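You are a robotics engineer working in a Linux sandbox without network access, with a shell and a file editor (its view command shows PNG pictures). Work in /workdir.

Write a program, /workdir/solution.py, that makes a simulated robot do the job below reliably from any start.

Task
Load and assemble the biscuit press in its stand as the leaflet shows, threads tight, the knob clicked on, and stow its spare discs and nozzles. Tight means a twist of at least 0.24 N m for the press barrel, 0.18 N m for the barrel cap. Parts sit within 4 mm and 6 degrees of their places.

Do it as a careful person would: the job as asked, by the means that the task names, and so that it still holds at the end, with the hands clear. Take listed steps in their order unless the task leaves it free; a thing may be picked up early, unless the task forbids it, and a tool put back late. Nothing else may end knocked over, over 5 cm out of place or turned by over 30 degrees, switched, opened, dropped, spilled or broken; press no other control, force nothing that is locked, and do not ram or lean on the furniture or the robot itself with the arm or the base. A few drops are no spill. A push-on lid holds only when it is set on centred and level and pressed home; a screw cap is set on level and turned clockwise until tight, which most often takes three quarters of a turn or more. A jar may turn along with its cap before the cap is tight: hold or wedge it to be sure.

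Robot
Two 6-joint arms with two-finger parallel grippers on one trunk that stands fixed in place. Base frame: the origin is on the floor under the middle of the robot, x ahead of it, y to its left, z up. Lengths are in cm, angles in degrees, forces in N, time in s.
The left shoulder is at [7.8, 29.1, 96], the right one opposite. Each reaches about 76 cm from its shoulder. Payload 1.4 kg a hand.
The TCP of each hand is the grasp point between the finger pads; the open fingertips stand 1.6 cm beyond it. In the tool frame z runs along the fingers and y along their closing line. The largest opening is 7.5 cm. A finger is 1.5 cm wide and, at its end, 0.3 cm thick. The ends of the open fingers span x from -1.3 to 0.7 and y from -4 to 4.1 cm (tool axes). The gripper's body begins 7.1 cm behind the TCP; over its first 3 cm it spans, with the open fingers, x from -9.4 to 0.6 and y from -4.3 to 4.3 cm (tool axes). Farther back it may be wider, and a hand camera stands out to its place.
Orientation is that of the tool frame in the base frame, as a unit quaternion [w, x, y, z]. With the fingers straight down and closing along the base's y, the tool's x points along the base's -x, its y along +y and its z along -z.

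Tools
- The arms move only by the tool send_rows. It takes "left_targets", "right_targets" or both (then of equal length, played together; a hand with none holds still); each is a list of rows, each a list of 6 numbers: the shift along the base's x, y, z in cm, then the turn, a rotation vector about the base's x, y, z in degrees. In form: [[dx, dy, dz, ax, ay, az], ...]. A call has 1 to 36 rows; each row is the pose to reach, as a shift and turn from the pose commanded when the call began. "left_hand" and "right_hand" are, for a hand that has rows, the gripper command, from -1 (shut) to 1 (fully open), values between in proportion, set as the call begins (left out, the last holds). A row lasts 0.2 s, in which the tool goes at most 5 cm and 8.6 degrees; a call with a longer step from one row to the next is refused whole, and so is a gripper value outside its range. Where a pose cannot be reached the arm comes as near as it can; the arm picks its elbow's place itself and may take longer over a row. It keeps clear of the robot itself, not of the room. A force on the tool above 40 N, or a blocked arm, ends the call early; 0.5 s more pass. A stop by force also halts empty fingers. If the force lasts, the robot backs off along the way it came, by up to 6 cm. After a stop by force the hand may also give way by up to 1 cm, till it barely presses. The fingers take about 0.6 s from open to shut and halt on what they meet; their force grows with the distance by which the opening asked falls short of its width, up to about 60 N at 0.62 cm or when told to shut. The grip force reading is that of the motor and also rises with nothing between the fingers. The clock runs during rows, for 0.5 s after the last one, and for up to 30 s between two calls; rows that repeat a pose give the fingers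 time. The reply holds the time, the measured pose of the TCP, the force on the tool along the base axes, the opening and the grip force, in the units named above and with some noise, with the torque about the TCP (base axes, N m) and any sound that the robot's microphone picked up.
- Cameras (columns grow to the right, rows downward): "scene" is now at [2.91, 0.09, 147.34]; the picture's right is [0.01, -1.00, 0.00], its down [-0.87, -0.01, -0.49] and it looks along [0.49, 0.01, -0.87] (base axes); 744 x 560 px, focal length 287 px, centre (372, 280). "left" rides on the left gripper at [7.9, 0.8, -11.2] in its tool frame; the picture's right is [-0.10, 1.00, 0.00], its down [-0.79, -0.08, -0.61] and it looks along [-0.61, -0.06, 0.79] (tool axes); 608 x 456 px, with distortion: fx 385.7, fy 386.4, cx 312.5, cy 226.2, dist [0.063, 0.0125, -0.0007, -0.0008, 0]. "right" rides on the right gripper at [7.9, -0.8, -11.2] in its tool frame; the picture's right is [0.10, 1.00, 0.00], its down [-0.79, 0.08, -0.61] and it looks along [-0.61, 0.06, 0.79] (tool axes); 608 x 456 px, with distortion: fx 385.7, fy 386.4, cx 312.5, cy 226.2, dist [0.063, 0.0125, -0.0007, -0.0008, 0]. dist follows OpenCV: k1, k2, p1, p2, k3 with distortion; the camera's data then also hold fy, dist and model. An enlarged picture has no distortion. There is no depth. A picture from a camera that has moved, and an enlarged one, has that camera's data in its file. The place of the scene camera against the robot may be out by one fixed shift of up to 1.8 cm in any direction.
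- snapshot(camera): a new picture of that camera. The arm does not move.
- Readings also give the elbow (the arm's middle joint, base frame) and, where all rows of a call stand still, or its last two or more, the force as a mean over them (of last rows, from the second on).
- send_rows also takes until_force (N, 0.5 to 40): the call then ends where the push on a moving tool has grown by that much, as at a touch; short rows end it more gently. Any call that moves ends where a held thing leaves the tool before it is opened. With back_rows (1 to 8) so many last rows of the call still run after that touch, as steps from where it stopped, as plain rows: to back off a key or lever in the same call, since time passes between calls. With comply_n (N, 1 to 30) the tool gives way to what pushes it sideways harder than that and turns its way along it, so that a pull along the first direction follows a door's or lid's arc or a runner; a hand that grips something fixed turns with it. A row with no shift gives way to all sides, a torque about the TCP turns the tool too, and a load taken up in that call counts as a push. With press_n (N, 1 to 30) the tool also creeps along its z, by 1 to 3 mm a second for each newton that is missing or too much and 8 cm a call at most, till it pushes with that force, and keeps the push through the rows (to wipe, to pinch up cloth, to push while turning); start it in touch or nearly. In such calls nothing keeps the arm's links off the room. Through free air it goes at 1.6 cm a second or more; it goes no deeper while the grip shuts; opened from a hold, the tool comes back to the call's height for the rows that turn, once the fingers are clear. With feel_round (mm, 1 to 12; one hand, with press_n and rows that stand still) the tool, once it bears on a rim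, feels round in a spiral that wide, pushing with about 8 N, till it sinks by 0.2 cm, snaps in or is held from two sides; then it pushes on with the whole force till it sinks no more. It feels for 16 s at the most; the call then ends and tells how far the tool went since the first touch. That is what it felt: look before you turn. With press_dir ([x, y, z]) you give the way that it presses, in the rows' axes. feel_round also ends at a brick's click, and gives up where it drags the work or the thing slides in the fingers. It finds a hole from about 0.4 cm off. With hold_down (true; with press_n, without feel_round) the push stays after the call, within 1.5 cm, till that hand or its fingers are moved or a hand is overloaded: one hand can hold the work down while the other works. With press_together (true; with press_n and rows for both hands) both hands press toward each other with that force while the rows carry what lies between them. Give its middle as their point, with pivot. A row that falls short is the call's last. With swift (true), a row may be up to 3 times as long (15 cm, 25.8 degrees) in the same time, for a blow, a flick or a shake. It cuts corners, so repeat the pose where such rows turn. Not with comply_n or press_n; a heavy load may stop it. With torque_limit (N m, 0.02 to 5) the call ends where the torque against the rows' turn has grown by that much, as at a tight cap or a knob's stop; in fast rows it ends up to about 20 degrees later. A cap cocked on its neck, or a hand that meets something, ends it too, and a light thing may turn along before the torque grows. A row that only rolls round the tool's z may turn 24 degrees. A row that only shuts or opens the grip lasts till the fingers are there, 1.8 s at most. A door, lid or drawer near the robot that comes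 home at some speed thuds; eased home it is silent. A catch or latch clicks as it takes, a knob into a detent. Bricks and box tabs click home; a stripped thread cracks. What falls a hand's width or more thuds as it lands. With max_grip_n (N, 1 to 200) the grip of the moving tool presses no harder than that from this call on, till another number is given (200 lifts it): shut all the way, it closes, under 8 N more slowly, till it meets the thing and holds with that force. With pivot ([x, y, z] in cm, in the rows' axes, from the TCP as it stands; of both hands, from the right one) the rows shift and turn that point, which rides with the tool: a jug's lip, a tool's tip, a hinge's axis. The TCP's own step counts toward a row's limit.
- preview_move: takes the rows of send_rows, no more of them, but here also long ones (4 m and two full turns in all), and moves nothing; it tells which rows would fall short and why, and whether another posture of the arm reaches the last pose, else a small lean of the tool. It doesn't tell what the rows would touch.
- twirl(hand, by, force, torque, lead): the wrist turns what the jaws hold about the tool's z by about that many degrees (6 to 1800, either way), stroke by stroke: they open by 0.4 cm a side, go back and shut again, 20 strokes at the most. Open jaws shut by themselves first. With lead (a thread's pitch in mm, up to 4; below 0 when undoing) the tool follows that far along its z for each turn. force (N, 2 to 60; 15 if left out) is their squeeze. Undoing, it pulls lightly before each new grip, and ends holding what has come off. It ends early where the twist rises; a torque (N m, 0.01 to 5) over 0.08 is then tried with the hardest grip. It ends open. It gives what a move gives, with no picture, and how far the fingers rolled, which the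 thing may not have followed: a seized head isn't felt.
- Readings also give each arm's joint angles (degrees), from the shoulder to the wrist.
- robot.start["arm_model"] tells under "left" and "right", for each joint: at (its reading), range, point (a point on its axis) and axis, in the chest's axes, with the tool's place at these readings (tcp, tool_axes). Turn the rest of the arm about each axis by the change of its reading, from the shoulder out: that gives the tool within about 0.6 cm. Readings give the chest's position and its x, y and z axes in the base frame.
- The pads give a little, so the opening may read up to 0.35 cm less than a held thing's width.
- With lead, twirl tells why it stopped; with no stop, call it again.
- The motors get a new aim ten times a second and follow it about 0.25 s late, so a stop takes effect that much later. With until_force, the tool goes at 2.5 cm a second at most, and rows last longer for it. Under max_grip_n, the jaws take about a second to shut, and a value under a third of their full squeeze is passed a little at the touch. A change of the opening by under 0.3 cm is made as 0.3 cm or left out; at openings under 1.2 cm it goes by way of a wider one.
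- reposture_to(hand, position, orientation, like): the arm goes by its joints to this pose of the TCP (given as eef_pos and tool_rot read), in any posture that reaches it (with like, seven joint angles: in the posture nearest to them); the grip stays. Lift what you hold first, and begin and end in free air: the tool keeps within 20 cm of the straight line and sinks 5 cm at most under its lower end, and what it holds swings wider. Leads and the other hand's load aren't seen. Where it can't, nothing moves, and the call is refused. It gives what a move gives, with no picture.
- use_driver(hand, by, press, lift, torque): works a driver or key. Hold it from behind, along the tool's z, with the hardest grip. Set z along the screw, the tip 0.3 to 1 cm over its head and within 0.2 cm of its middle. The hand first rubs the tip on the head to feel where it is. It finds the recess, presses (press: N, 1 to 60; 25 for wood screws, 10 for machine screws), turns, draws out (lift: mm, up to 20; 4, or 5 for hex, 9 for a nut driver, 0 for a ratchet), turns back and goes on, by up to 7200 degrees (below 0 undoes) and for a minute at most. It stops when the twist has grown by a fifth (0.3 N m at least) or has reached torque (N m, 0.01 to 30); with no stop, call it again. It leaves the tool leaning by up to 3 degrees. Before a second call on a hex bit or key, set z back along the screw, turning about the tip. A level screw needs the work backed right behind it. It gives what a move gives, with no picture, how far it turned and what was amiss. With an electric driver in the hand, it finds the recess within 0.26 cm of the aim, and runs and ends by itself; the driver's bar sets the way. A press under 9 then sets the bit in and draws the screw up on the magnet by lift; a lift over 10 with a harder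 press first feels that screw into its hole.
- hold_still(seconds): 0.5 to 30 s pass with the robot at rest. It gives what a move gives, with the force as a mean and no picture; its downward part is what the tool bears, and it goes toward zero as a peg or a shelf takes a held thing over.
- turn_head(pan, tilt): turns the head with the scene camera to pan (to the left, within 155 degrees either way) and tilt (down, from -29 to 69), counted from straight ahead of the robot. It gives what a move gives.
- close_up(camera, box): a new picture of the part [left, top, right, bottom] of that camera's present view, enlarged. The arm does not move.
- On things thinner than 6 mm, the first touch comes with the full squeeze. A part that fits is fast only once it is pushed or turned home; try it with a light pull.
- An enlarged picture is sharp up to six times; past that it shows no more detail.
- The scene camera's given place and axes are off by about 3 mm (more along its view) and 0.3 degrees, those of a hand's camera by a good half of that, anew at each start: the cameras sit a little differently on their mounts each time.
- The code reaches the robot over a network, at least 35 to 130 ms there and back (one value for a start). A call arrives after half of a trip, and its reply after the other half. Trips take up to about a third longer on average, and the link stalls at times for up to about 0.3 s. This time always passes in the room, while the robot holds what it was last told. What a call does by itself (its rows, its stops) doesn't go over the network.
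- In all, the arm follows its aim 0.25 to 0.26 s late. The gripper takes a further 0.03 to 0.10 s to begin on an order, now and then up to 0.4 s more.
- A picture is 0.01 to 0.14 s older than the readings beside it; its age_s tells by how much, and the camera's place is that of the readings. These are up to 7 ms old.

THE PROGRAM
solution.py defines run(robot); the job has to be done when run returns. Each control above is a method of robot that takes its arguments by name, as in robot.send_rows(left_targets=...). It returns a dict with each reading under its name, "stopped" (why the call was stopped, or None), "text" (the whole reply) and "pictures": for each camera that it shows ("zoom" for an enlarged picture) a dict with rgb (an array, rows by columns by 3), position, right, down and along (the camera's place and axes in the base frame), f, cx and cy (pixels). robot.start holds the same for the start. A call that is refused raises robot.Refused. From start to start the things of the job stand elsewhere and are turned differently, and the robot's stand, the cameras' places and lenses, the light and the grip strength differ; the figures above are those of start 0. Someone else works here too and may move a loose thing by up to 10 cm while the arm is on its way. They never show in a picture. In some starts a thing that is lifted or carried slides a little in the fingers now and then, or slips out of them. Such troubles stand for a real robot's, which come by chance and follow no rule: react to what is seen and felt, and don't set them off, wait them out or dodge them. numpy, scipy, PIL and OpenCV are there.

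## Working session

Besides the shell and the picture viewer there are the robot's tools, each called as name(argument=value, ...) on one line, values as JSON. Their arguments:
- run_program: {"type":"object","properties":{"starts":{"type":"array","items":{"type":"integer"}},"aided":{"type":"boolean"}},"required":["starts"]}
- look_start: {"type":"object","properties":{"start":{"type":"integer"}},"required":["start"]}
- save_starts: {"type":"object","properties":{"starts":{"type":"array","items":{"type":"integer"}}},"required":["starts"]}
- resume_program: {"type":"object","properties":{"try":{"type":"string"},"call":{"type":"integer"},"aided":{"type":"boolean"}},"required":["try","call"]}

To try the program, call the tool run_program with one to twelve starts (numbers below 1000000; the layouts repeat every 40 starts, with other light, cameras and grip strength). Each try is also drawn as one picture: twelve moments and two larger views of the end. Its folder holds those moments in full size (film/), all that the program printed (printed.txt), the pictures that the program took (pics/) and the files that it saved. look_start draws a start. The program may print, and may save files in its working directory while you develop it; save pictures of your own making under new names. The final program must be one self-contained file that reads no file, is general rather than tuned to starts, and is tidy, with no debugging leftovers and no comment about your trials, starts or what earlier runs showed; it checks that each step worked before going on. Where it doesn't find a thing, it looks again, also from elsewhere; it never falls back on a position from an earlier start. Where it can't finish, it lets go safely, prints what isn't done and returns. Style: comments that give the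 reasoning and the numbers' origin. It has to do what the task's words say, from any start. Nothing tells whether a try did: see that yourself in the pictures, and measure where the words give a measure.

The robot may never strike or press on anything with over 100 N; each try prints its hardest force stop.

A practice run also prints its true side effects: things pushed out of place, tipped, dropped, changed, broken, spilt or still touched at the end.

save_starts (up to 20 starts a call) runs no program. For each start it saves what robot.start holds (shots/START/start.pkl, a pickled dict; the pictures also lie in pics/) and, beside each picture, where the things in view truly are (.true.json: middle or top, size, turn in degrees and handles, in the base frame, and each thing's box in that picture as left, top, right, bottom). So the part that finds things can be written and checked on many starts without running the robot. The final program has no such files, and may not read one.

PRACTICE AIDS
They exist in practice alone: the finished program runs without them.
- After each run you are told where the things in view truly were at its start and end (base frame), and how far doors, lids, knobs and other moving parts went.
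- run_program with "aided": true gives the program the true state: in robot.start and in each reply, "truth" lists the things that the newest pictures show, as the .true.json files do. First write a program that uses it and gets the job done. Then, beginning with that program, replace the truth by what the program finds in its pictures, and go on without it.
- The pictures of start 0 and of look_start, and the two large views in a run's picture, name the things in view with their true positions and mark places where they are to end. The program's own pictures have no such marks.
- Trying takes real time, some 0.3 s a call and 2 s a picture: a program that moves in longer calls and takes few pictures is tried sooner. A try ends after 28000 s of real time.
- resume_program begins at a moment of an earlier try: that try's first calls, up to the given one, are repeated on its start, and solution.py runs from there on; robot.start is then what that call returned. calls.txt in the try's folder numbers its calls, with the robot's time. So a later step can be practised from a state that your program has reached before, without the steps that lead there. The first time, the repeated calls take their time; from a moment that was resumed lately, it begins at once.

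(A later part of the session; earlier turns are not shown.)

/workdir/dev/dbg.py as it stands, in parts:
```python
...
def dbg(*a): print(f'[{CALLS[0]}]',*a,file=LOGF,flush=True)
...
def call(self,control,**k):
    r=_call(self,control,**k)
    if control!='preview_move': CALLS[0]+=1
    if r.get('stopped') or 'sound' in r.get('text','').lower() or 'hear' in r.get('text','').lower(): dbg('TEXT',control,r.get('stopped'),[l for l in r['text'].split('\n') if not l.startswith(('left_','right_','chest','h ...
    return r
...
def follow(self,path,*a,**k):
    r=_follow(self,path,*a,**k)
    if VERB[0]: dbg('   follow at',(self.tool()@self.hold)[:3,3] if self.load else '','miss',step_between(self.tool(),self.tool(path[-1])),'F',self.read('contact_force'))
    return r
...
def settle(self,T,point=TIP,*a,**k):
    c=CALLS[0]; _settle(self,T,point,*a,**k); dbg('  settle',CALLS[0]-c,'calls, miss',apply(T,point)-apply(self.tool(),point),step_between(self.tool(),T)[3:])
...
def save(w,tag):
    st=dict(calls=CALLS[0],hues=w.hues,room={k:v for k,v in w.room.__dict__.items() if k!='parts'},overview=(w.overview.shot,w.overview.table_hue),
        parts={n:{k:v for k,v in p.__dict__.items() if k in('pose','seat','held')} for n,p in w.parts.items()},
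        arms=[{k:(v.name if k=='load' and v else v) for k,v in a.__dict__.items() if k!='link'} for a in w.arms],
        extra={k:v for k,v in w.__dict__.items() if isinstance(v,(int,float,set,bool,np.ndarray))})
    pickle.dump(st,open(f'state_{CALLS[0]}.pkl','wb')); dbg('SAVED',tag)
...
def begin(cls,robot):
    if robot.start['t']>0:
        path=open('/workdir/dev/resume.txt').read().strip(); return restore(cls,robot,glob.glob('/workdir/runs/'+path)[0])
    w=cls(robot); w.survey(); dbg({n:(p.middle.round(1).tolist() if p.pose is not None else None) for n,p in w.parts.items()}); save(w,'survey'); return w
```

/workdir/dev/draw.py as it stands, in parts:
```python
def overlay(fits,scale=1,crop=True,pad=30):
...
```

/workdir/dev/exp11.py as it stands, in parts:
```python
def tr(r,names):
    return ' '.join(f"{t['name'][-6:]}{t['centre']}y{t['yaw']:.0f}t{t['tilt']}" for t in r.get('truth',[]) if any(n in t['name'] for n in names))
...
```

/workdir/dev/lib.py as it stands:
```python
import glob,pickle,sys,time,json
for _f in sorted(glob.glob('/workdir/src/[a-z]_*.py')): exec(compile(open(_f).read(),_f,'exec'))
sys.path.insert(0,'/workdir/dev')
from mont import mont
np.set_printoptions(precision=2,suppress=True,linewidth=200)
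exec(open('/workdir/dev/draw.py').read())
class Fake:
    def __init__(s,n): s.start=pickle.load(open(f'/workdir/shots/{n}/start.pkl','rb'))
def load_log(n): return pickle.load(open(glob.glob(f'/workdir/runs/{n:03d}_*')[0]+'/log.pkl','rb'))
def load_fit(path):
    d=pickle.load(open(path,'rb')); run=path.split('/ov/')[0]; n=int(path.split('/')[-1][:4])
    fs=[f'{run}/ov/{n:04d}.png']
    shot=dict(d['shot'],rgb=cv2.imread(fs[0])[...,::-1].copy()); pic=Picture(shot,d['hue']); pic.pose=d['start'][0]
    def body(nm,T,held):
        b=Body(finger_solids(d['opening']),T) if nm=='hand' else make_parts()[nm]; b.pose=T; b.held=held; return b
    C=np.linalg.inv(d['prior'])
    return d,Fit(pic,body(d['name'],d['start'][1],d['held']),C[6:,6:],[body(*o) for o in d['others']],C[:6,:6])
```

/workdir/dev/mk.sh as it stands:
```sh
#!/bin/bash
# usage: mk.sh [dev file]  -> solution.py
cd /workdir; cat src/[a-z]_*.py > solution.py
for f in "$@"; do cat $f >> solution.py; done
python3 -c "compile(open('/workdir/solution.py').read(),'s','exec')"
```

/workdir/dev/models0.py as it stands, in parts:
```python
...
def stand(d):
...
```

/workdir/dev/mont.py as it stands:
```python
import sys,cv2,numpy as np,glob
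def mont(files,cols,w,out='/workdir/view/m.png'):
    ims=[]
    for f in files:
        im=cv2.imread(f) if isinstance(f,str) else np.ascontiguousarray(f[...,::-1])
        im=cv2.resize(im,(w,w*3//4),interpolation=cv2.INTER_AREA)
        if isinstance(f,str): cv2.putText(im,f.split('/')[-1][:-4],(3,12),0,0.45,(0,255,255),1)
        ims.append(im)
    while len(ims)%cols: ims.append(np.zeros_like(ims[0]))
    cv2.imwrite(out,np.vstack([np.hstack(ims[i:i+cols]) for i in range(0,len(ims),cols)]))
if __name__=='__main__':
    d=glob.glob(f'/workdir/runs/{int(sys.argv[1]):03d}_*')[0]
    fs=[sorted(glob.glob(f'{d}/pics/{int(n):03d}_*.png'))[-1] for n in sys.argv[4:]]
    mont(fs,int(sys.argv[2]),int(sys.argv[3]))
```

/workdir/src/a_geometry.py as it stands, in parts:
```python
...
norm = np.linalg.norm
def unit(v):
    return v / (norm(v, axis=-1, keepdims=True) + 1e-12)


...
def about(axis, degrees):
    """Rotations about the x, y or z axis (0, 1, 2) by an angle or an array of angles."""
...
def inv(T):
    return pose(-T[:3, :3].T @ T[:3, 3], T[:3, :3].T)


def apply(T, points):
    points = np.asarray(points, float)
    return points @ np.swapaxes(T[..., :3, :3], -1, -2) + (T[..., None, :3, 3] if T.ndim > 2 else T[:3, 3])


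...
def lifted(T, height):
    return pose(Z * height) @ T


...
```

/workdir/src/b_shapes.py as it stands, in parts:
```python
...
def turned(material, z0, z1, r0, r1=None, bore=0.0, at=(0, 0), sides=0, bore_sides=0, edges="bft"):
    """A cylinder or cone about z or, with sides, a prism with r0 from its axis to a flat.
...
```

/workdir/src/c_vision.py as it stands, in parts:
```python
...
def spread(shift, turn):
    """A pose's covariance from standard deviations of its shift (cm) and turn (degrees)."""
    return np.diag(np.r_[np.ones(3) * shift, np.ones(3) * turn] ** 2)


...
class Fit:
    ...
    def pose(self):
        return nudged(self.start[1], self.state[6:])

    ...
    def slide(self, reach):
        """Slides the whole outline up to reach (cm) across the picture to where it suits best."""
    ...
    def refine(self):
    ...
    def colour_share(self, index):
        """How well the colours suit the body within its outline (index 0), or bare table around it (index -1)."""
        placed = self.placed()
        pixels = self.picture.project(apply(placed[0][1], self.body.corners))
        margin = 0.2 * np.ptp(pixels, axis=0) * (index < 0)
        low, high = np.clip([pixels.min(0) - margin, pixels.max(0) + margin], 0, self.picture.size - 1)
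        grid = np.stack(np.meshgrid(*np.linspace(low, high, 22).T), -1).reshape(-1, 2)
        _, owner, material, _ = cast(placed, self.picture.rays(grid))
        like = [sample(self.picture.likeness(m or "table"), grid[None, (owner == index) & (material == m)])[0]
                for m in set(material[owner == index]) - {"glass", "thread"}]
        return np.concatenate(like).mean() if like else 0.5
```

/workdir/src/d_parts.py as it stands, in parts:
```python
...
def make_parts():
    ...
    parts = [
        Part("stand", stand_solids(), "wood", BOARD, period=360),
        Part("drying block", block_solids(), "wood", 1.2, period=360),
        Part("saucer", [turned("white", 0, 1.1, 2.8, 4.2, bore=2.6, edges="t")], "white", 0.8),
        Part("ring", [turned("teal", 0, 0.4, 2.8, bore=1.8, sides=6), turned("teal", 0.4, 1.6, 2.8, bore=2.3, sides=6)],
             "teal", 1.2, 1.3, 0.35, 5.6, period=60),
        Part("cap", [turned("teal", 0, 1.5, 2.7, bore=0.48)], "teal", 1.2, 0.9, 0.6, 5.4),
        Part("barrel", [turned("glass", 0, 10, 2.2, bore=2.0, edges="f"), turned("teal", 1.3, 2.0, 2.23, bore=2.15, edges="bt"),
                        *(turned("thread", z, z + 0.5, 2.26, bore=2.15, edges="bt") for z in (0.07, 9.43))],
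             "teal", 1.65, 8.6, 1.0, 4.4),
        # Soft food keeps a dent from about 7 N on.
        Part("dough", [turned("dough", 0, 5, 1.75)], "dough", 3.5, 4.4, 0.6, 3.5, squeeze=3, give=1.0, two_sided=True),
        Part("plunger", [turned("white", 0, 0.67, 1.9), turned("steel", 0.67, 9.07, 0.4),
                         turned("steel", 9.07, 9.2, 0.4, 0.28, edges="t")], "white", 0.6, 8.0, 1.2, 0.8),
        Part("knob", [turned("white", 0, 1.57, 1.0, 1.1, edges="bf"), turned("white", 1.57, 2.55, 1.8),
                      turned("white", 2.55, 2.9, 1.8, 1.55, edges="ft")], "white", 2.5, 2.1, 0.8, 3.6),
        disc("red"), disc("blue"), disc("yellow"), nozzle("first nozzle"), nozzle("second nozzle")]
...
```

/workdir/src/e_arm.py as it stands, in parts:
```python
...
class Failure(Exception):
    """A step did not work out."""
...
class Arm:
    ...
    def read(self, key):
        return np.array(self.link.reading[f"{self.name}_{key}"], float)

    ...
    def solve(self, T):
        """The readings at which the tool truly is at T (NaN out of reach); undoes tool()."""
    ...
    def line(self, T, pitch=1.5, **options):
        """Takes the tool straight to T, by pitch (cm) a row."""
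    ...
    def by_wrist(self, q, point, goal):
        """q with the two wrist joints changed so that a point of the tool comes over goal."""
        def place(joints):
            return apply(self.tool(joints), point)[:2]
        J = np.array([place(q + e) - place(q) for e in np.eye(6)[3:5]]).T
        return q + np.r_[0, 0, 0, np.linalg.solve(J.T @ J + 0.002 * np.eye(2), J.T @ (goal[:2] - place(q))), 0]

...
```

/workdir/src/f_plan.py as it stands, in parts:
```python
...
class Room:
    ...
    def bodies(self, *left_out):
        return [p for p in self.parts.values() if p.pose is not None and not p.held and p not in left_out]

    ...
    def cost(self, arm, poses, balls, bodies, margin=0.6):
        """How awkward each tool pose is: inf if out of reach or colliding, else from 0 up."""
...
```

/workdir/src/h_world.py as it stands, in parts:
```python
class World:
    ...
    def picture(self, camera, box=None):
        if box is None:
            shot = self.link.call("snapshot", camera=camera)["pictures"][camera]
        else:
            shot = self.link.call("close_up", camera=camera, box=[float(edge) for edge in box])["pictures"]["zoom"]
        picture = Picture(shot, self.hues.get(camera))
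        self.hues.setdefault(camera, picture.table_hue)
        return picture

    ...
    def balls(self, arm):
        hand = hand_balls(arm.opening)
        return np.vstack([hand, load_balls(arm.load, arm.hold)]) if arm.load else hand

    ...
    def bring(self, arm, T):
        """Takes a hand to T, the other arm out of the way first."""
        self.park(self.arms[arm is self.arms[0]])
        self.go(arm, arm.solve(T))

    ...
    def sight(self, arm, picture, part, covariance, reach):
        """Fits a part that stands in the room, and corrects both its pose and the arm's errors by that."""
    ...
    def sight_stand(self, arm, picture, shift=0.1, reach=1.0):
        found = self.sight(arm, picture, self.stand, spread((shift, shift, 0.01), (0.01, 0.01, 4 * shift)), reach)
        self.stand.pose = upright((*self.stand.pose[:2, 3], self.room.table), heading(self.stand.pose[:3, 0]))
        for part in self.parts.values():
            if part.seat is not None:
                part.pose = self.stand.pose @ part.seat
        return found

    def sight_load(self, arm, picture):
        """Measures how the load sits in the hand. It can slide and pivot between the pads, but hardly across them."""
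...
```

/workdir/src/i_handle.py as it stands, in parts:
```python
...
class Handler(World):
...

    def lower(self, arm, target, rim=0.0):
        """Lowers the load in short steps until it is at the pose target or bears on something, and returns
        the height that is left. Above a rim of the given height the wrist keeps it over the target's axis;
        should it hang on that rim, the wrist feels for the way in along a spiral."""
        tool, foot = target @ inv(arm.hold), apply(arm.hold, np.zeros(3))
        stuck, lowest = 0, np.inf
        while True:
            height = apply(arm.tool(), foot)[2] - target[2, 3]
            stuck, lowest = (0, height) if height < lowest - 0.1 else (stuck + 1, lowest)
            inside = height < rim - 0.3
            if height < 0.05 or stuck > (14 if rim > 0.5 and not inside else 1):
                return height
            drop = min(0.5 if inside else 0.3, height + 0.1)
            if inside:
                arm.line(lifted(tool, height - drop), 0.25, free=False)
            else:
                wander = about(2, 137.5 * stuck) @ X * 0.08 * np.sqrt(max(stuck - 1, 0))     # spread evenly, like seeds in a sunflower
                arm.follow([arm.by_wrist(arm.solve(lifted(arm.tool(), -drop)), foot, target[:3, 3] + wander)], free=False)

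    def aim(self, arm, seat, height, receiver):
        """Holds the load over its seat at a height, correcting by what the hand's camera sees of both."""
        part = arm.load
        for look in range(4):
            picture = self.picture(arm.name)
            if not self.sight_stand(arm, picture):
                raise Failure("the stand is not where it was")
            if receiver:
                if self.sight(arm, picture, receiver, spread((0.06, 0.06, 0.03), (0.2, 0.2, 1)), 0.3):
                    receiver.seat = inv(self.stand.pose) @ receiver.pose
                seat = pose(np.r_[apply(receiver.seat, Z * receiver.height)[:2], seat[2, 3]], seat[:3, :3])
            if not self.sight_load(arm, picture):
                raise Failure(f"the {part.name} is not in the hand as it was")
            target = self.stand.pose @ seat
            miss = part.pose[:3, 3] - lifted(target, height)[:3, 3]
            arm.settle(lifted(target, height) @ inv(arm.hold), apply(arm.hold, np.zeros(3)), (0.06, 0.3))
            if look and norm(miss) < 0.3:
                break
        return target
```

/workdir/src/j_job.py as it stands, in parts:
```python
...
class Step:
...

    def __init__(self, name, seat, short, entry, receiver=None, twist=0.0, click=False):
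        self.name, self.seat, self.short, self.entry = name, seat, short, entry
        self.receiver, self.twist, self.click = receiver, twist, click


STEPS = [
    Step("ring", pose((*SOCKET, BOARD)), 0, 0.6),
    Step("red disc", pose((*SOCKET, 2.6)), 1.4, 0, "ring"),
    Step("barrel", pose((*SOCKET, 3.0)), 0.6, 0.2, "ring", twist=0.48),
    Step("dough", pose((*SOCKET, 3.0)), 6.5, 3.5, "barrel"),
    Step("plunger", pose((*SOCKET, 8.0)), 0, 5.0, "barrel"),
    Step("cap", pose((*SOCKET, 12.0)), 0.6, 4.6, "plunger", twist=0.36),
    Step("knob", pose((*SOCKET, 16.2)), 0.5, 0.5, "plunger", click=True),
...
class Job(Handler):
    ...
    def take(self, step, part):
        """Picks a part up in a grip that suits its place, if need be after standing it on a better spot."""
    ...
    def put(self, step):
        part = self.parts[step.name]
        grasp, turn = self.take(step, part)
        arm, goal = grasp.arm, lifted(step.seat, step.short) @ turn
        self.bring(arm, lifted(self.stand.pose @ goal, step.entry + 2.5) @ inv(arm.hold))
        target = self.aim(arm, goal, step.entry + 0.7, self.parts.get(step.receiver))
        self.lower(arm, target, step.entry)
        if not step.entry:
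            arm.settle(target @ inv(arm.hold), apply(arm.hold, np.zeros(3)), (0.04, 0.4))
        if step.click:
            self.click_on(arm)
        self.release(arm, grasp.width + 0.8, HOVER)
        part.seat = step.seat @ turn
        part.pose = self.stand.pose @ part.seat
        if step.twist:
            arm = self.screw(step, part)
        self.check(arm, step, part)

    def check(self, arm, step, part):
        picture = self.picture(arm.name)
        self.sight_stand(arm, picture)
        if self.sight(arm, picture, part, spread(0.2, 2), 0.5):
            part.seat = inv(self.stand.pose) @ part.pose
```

View /workdir/view/m.png

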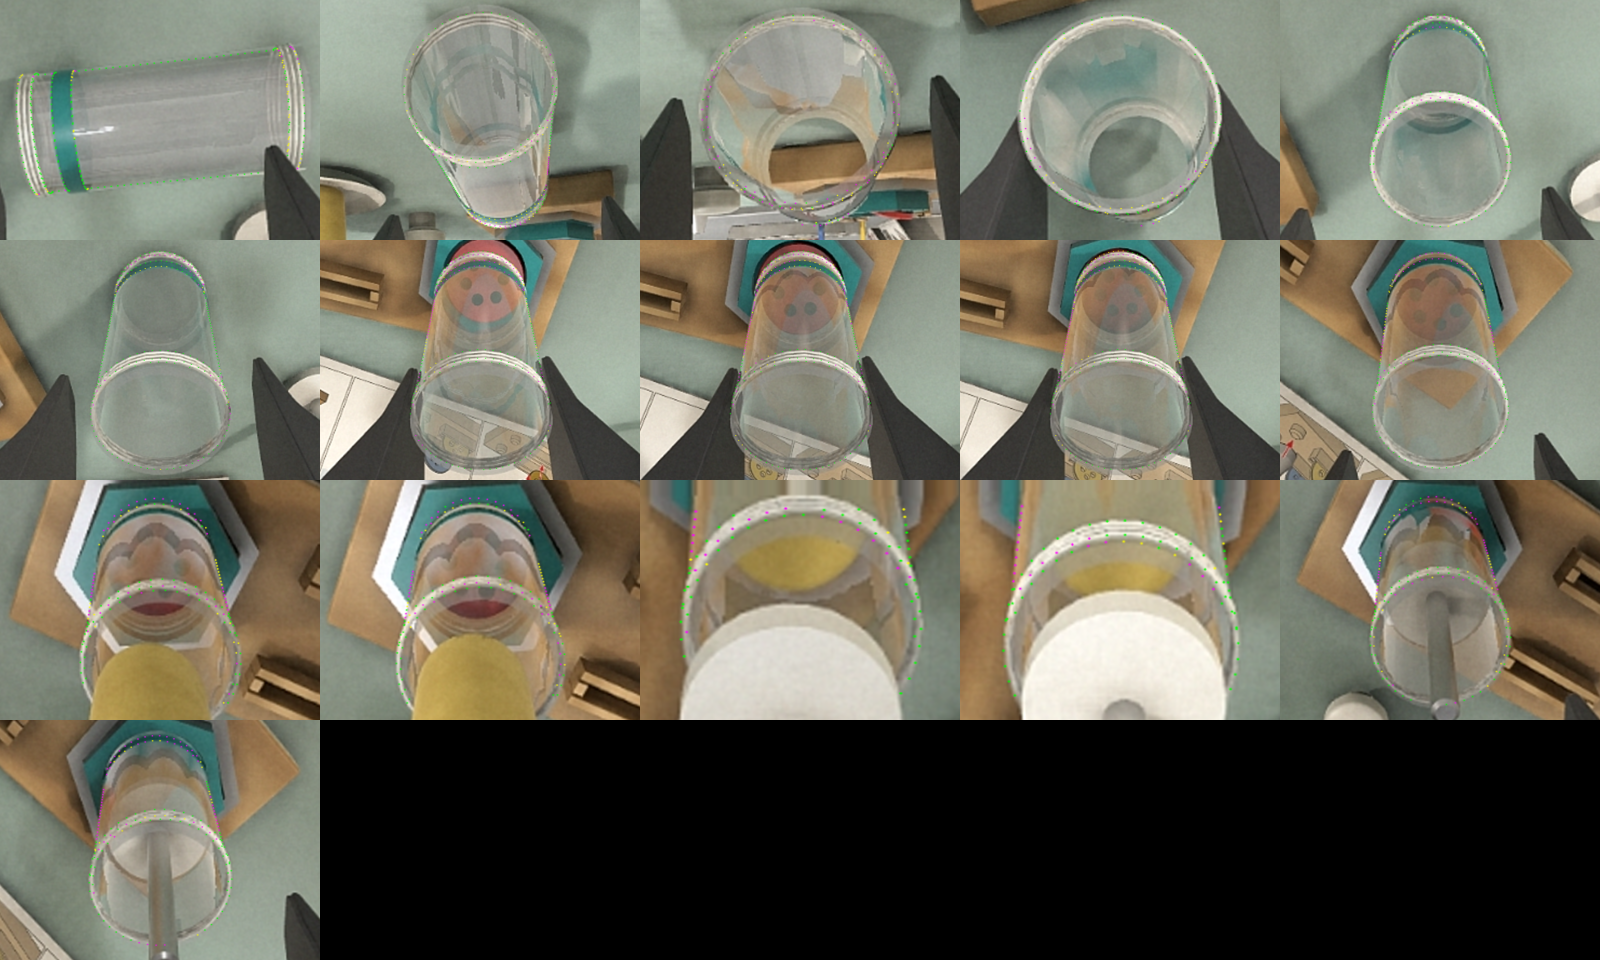

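```bash
cd /workdir && python3 - <<'E'
s=open('src/c_vision.py').read()
s=s.replace('''        return np.concatenate(like).mean() if like else 0.5''','''        return np.concatenate(like + [np.full(12, 0.6)]).mean()     # a few pixels alone tell little''')
open('src/c_vision.py','w').write(s)
E
cat > dev/an21.py <<'E'
exec(open('dev/lib.py').read())
F=[f for f in sorted(glob.glob('runs/02[3-5]*/ov/*.pkl')) if pickle.load(open(f,'rb'))['name']=='barrel']
L=[load_fit(f) for f in F]
def ev(z0,z1,r,bore,t0=1.3,t1=2.0,tr=2.23,show=False):
    S=[turned("glass", 0, 10, 2.2, bore=2.0, edges="f"), turned("teal", t0, t1, tr, bore=2.15, edges="bt"),turned("thread",10-z1,10-z0,r,bore=bore,edges="bt"),turned("thread",z0,z1,r,bore=bore,edges="bt")]
    sc=[];ims=[]
    for d,ft in L:
        ft.body.solids=S; ft.state=np.zeros(12); ft.prior=np.linalg.inv(np.linalg.inv(d['prior'])+block_diag(np.zeros((6,6)),spread(0.1,1))); ft.slide(0.5).refine(); sc.append(ft.score/np.sqrt(ft.colour_share(0)))
        if show: ims.append(overlay([ft],3,pad=10))
    if show: mont(ims[4:16],4,400)
    return np.array(sc)
x=np.array([9.43,9.93,2.26,2.15,1.3,2.0,2.23]); best=ev(*x).mean(); print(best)
for it in range(2):
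  for k,st in enumerate([0.06,0.06,0.02,0.04,0.06,0.06,0.02]):
    for sg in (1,-1):
        while True:
            y=x.copy(); y[k]+=sg*st; v=ev(*y).mean()
            if v>best+0.001: best,x=v,y
            else: break
  print(x,best,flush=True)
print(ev(*x,show=True))
E
python3 dev/an21.py
```

```text
0.5654991104719731
[9.67 9.87 2.26 2.11 1.36 2.   2.17] 0.6387407519506485
[9.67 9.93 2.24 2.11 1.42 2.   2.17] 0.6477313954370978
[0.57 0.65 0.64 0.93 0.88 0.79 0.57 0.53 0.51 0.62 0.56 0.53 0.71 0.7  0.56 0.62]
```

View /workdir/view/m.png

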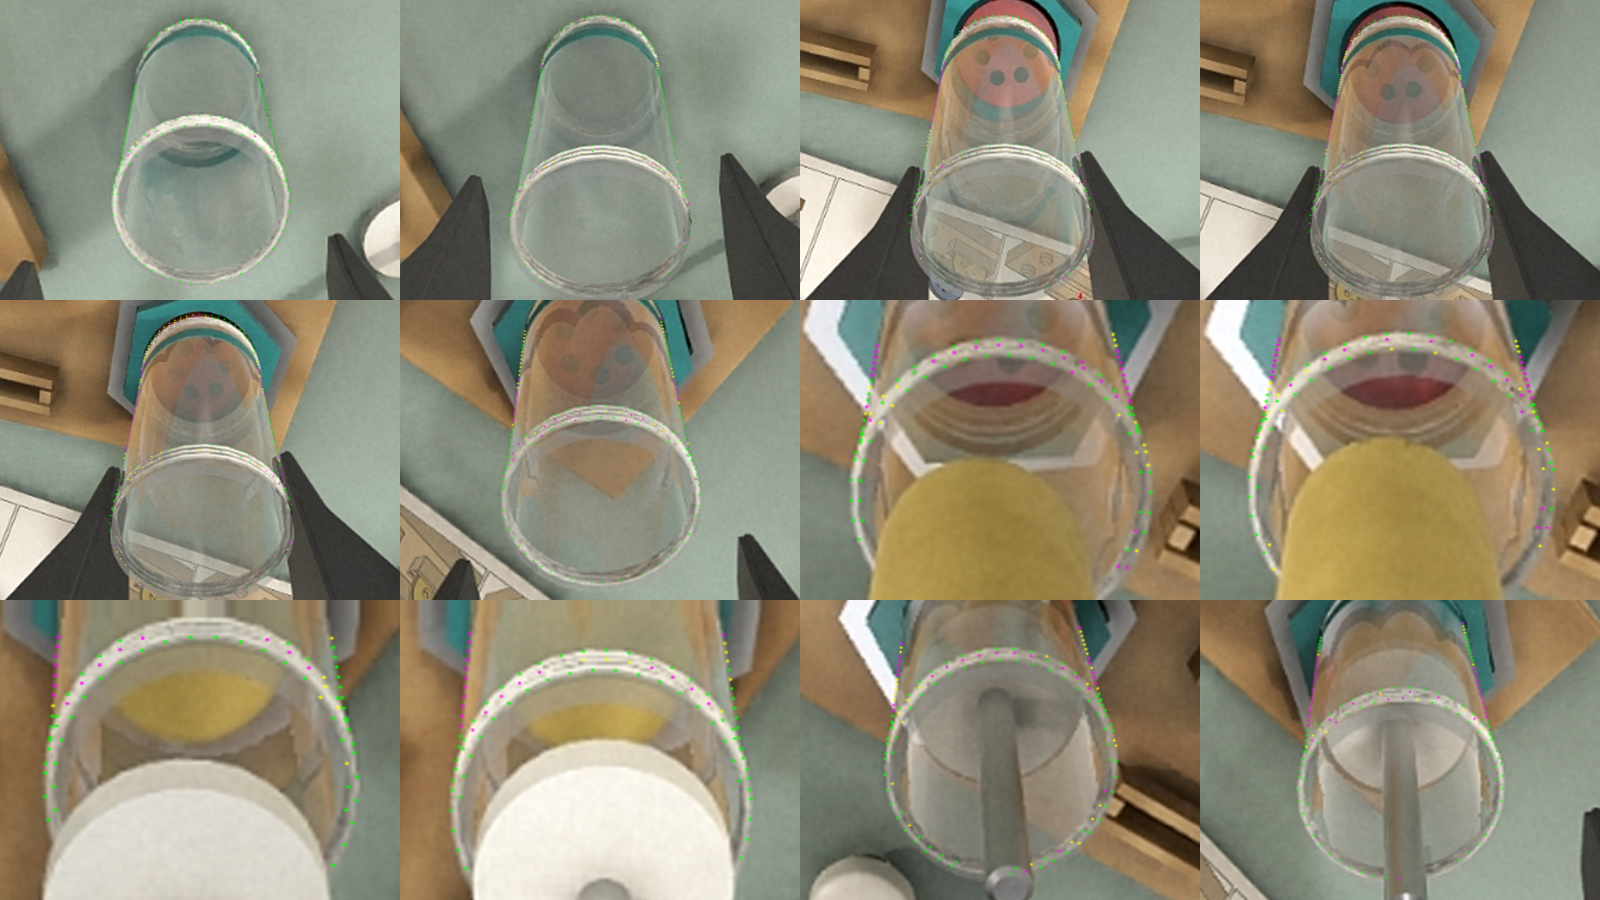

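```bash
cd /workdir && python3 - <<'E'
s=open('src/d_parts.py').read()
s=s.replace('''turned("glass", 0, 10, 2.2, bore=2.0, edges="f")''','''turned("glass", 0.01, 9.99, 2.2, bore=2.0, edges="f")''')
s=s.replace('''turned("thread", z, z + 0.5, 2.26, bore=2.15, edges="bt") for z in (0.07, 9.43)''','''turned("thread", z, z + 0.57, 2.25, bore=2.16, edges="bt") for z in (0, 9.43)''')
open('src/d_parts.py','w').write(s)
s=open('src/i_handle.py').read()
a=s.index('    def lower(')
s=s[:a]+'''    def lower(self, arm, target, rim=0.0):
        """Lowers the load in short steps until it is at the pose target or bears on something, and returns
        the height that is left. Above a rim of the given height the wrist keeps it over the target's axis.
        Should it hang on that rim, it hops along a spiral: sliding would only drag the loose work along."""
        tool, foot = target @ inv(arm.hold), apply(arm.hold, np.zeros(3))
        hops, stuck, lowest = 0, 0, np.inf
        while True:
            height = apply(arm.tool(), foot)[2] - target[2, 3]
            stuck, lowest = (0, height) if height < lowest - 0.1 else (stuck + 1, lowest)
            inside = height < rim - 0.6 or height < 0.3
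            if height < 0.05 or stuck > 1 and (inside or rim < 0.5 or hops == 6):
                return height
            rise = -min(0.5 if inside else 0.3, height + 0.1)
            if stuck > 1:
                hops, lowest, rise = hops + 1, np.inf, 0.5
            wander = about(2, 137.5 * hops) @ X * 0.07 * np.sqrt(hops)      # spread evenly, like seeds in a sunflower
            if inside:
                arm.line(pose(wander + Z * (height + rise)) @ tool, 0.25, free=False)
            else:
                arm.follow([arm.by_wrist(arm.solve(lifted(arm.tool(), rise)), foot, target[:3, 3] + wander)], free=False)

    def aim(self, arm, seat, height, receiver):
        """Brings the load over its seat at a height, correcting by what the hand's camera sees of both.
        Returns the pose that it is to be lowered to."""
        part = arm.load
        hover = lifted(self.stand.pose @ seat, height + 1.5) @ inv(arm.hold)
        # A load hides the tip of the rod below it, so the first look is from beside the rod.
        aside = pose(unit(hover[:3, 0] * (-1, -1, 0)) * (part.radius + 1)) @ hover
        hidden = receiver and receiver.name == "plunger"
        self.bring(arm, aside if hidden and np.isfinite(self.room.cost(arm, aside, self.balls(arm), self.room.bodies())) else hover)
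        for look in range(4):
            picture = self.picture(arm.name)
            if not self.sight_stand(arm, picture):
                raise Failure("the stand is not where it was")
            if receiver:
                if self.sight(arm, picture, receiver, spread((0.05, 0.05, 0.03), (0.8, 0.8, 1) if hidden else 0.3), 0.4):
                    receiver.seat = inv(self.stand.pose) @ receiver.pose
                seat = pose(np.r_[apply(receiver.seat, Z * receiver.height)[:2], seat[2, 3]], seat[:3, :3])
            if not self.sight_load(arm, picture):
                raise Failure(f"the {part.name} is not in the hand as it was")
            target = self.stand.pose @ seat
            miss = part.pose[:3, 3] - lifted(target, height)[:3, 3]
            arm.settle(lifted(target, height) @ inv(arm.hold), apply(arm.hold, np.zeros(3)), (0.1, 0.3))
            if look and norm(miss) < 0.5:
                break
        return target
'''
open('src/i_handle.py','w').write(s)
s=open('src/j_job.py').read()
s=s.replace('''        self.bring(arm, lifted(self.stand.pose @ goal, step.entry + 2.5) @ inv(arm.hold))
''','')
s=s.replace('''        self.lower(arm, target, step.entry)
''','''        if self.lower(arm, target, step.rim) > 0.5:
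            raise Failure(f"the {part.name} does not go in")
''')
s=s.replace("click=False):","click=False, rim=None):").replace("self.receiver, self.twist, self.click = receiver, twist, click","self.receiver, self.twist, self.click, self.rim = receiver, twist, click, rim or entry")
s=s.replace('4.6, "plunger", twist=0.36','4.6, "plunger", twist=0.36, rim=3.4')
s=s.replace('''        if self.sight(arm, picture, part, spread(0.2, 2), 0.5):
            part.seat = inv(self.stand.pose) @ part.pose
''','''        self.sight(arm, picture, part, spread(0.2, 2), 0.5)
''')
open('src/j_job.py','w').write(s)
E
cat >> dev/exp11.py <<'E'
def run(robot):
    w=begin(Job,robot); P=w.parts
    try:
        for s in STEPS[:5]: P[s.name].seat=s.seat; P[s.name].pose=w.stand.pose@s.seat
        step=STEPS[5]; p=P['cap']; w.put(step); dbg('SEAT',step.name,(inv(w.stand.pose)@p.pose)[:3,3],p.tilt,tr(w.link.reading,['cap','plunger','roll'])); save(w,step.name)
        step=STEPS[6]; part=P['knob']; grasp,turn=w.take(step,part)
        arm, goal = grasp.arm, lifted(step.seat, step.short) @ turn
        target = w.aim(arm, goal, step.entry + 0.7, P['plunger']); w.target=target; save(w,'aimed knob')
        w.lower(arm,lifted(target,-0.4),0); r=w.link.call('snapshot',camera=arm.name); dbg(tr(r,['cap','plunger','roll'])); save(w,'lowered knob')
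    except Exception: dbg(traceback.format_exc())
E
dev/mk.sh dev/dbg.py dev/exp11.py
```

```text
(no output)
```

resume_program(try="024_start9", call=413, aided=true)

```text
start 9: the program ran to its end; ended at 1161 s after 238 calls; force stops 0; side effects: press knob is still touched; picture: runs/026_start9/film.png
truly, at the start (base frame, cm): press stand middle [44.6, -1.9, 74.9], turned -80.0 degrees; six-sided end ring middle [29.5, 21.8, 73.8], turned 70.0 degrees; pattern disc middle [42.0, -18.1, 75.4], turned -87.0 degrees; pattern disc middle [44.4, -25.3, 76.4], turned -87.0 degrees; pattern disc middle [40.1, -25.5, 76.4], turned -87.0 degrees; chilled dough roll middle [29.1, 10.0, 75.9], turned 93.0 degrees; plunger middle [47.8, 24.3, 77.6], turned 13.0 degrees; piping nozzle middle [30.6, -7.6, 74.9], turned -70.0 degrees; piping nozzle middle [25.8, -15.2, 74.9], turned 140.0 degrees; press barrel middle [40.6, 19.6, 75.3], turned 91.0 degrees; barrel cap middle [31.3, 34.1, 73.7], turned 106.0 degrees; plunger knob middle [33.6, 0.5, 74.4], turned -49.0 degrees; saucer middle [29.1, 10.0, 73.6], turned 93.0 degrees; drying block middle [42.2, -21.9, 74.4], turned -87.0 degrees; pineapple biscuit middle [33.2, 48.6, 74.5], turned 170.0 degrees; pineapple biscuit middle [27.3, 48.6, 74.5], turned -70.0 degrees
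truly, at the end (base frame, cm): press stand middle [44.5, -1.9, 74.9], turned -80.0 degrees; six-sided end ring middle [43.5, 3.8, 76.0], turned -23.0 degrees; pattern disc middle [43.6, 3.9, 75.8], turned 57.0 degrees; pattern disc middle [44.4, -25.3, 76.4], turned -87.0 degrees; pattern disc middle [40.1, -25.5, 76.4], turned -87.0 degrees; chilled dough roll middle [43.5, 3.9, 78.5], turned 67.0 degrees; plunger middle [43.5, 3.9, 85.6], turned -126.0 degrees; piping nozzle middle [30.6, -7.6, 74.9], turned -70.0 degrees; piping nozzle middle [25.8, -15.2, 74.9], turned 140.0 degrees; press barrel middle [43.5, 3.8, 81.0], turned 111.0 degrees; barrel cap middle [43.5, 3.8, 85.8], turned -77.0 degrees; plunger knob middle [43.5, 3.9, 90.6], turned 150.0 degrees; leaflet middle [63.8, -1.4, 86.3], turned -89.0 degrees; saucer middle [29.1, 10.0, 73.6], turned 93.0 degrees; drying block middle [42.2, -21.9, 74.4], turned -87.0 degrees
```

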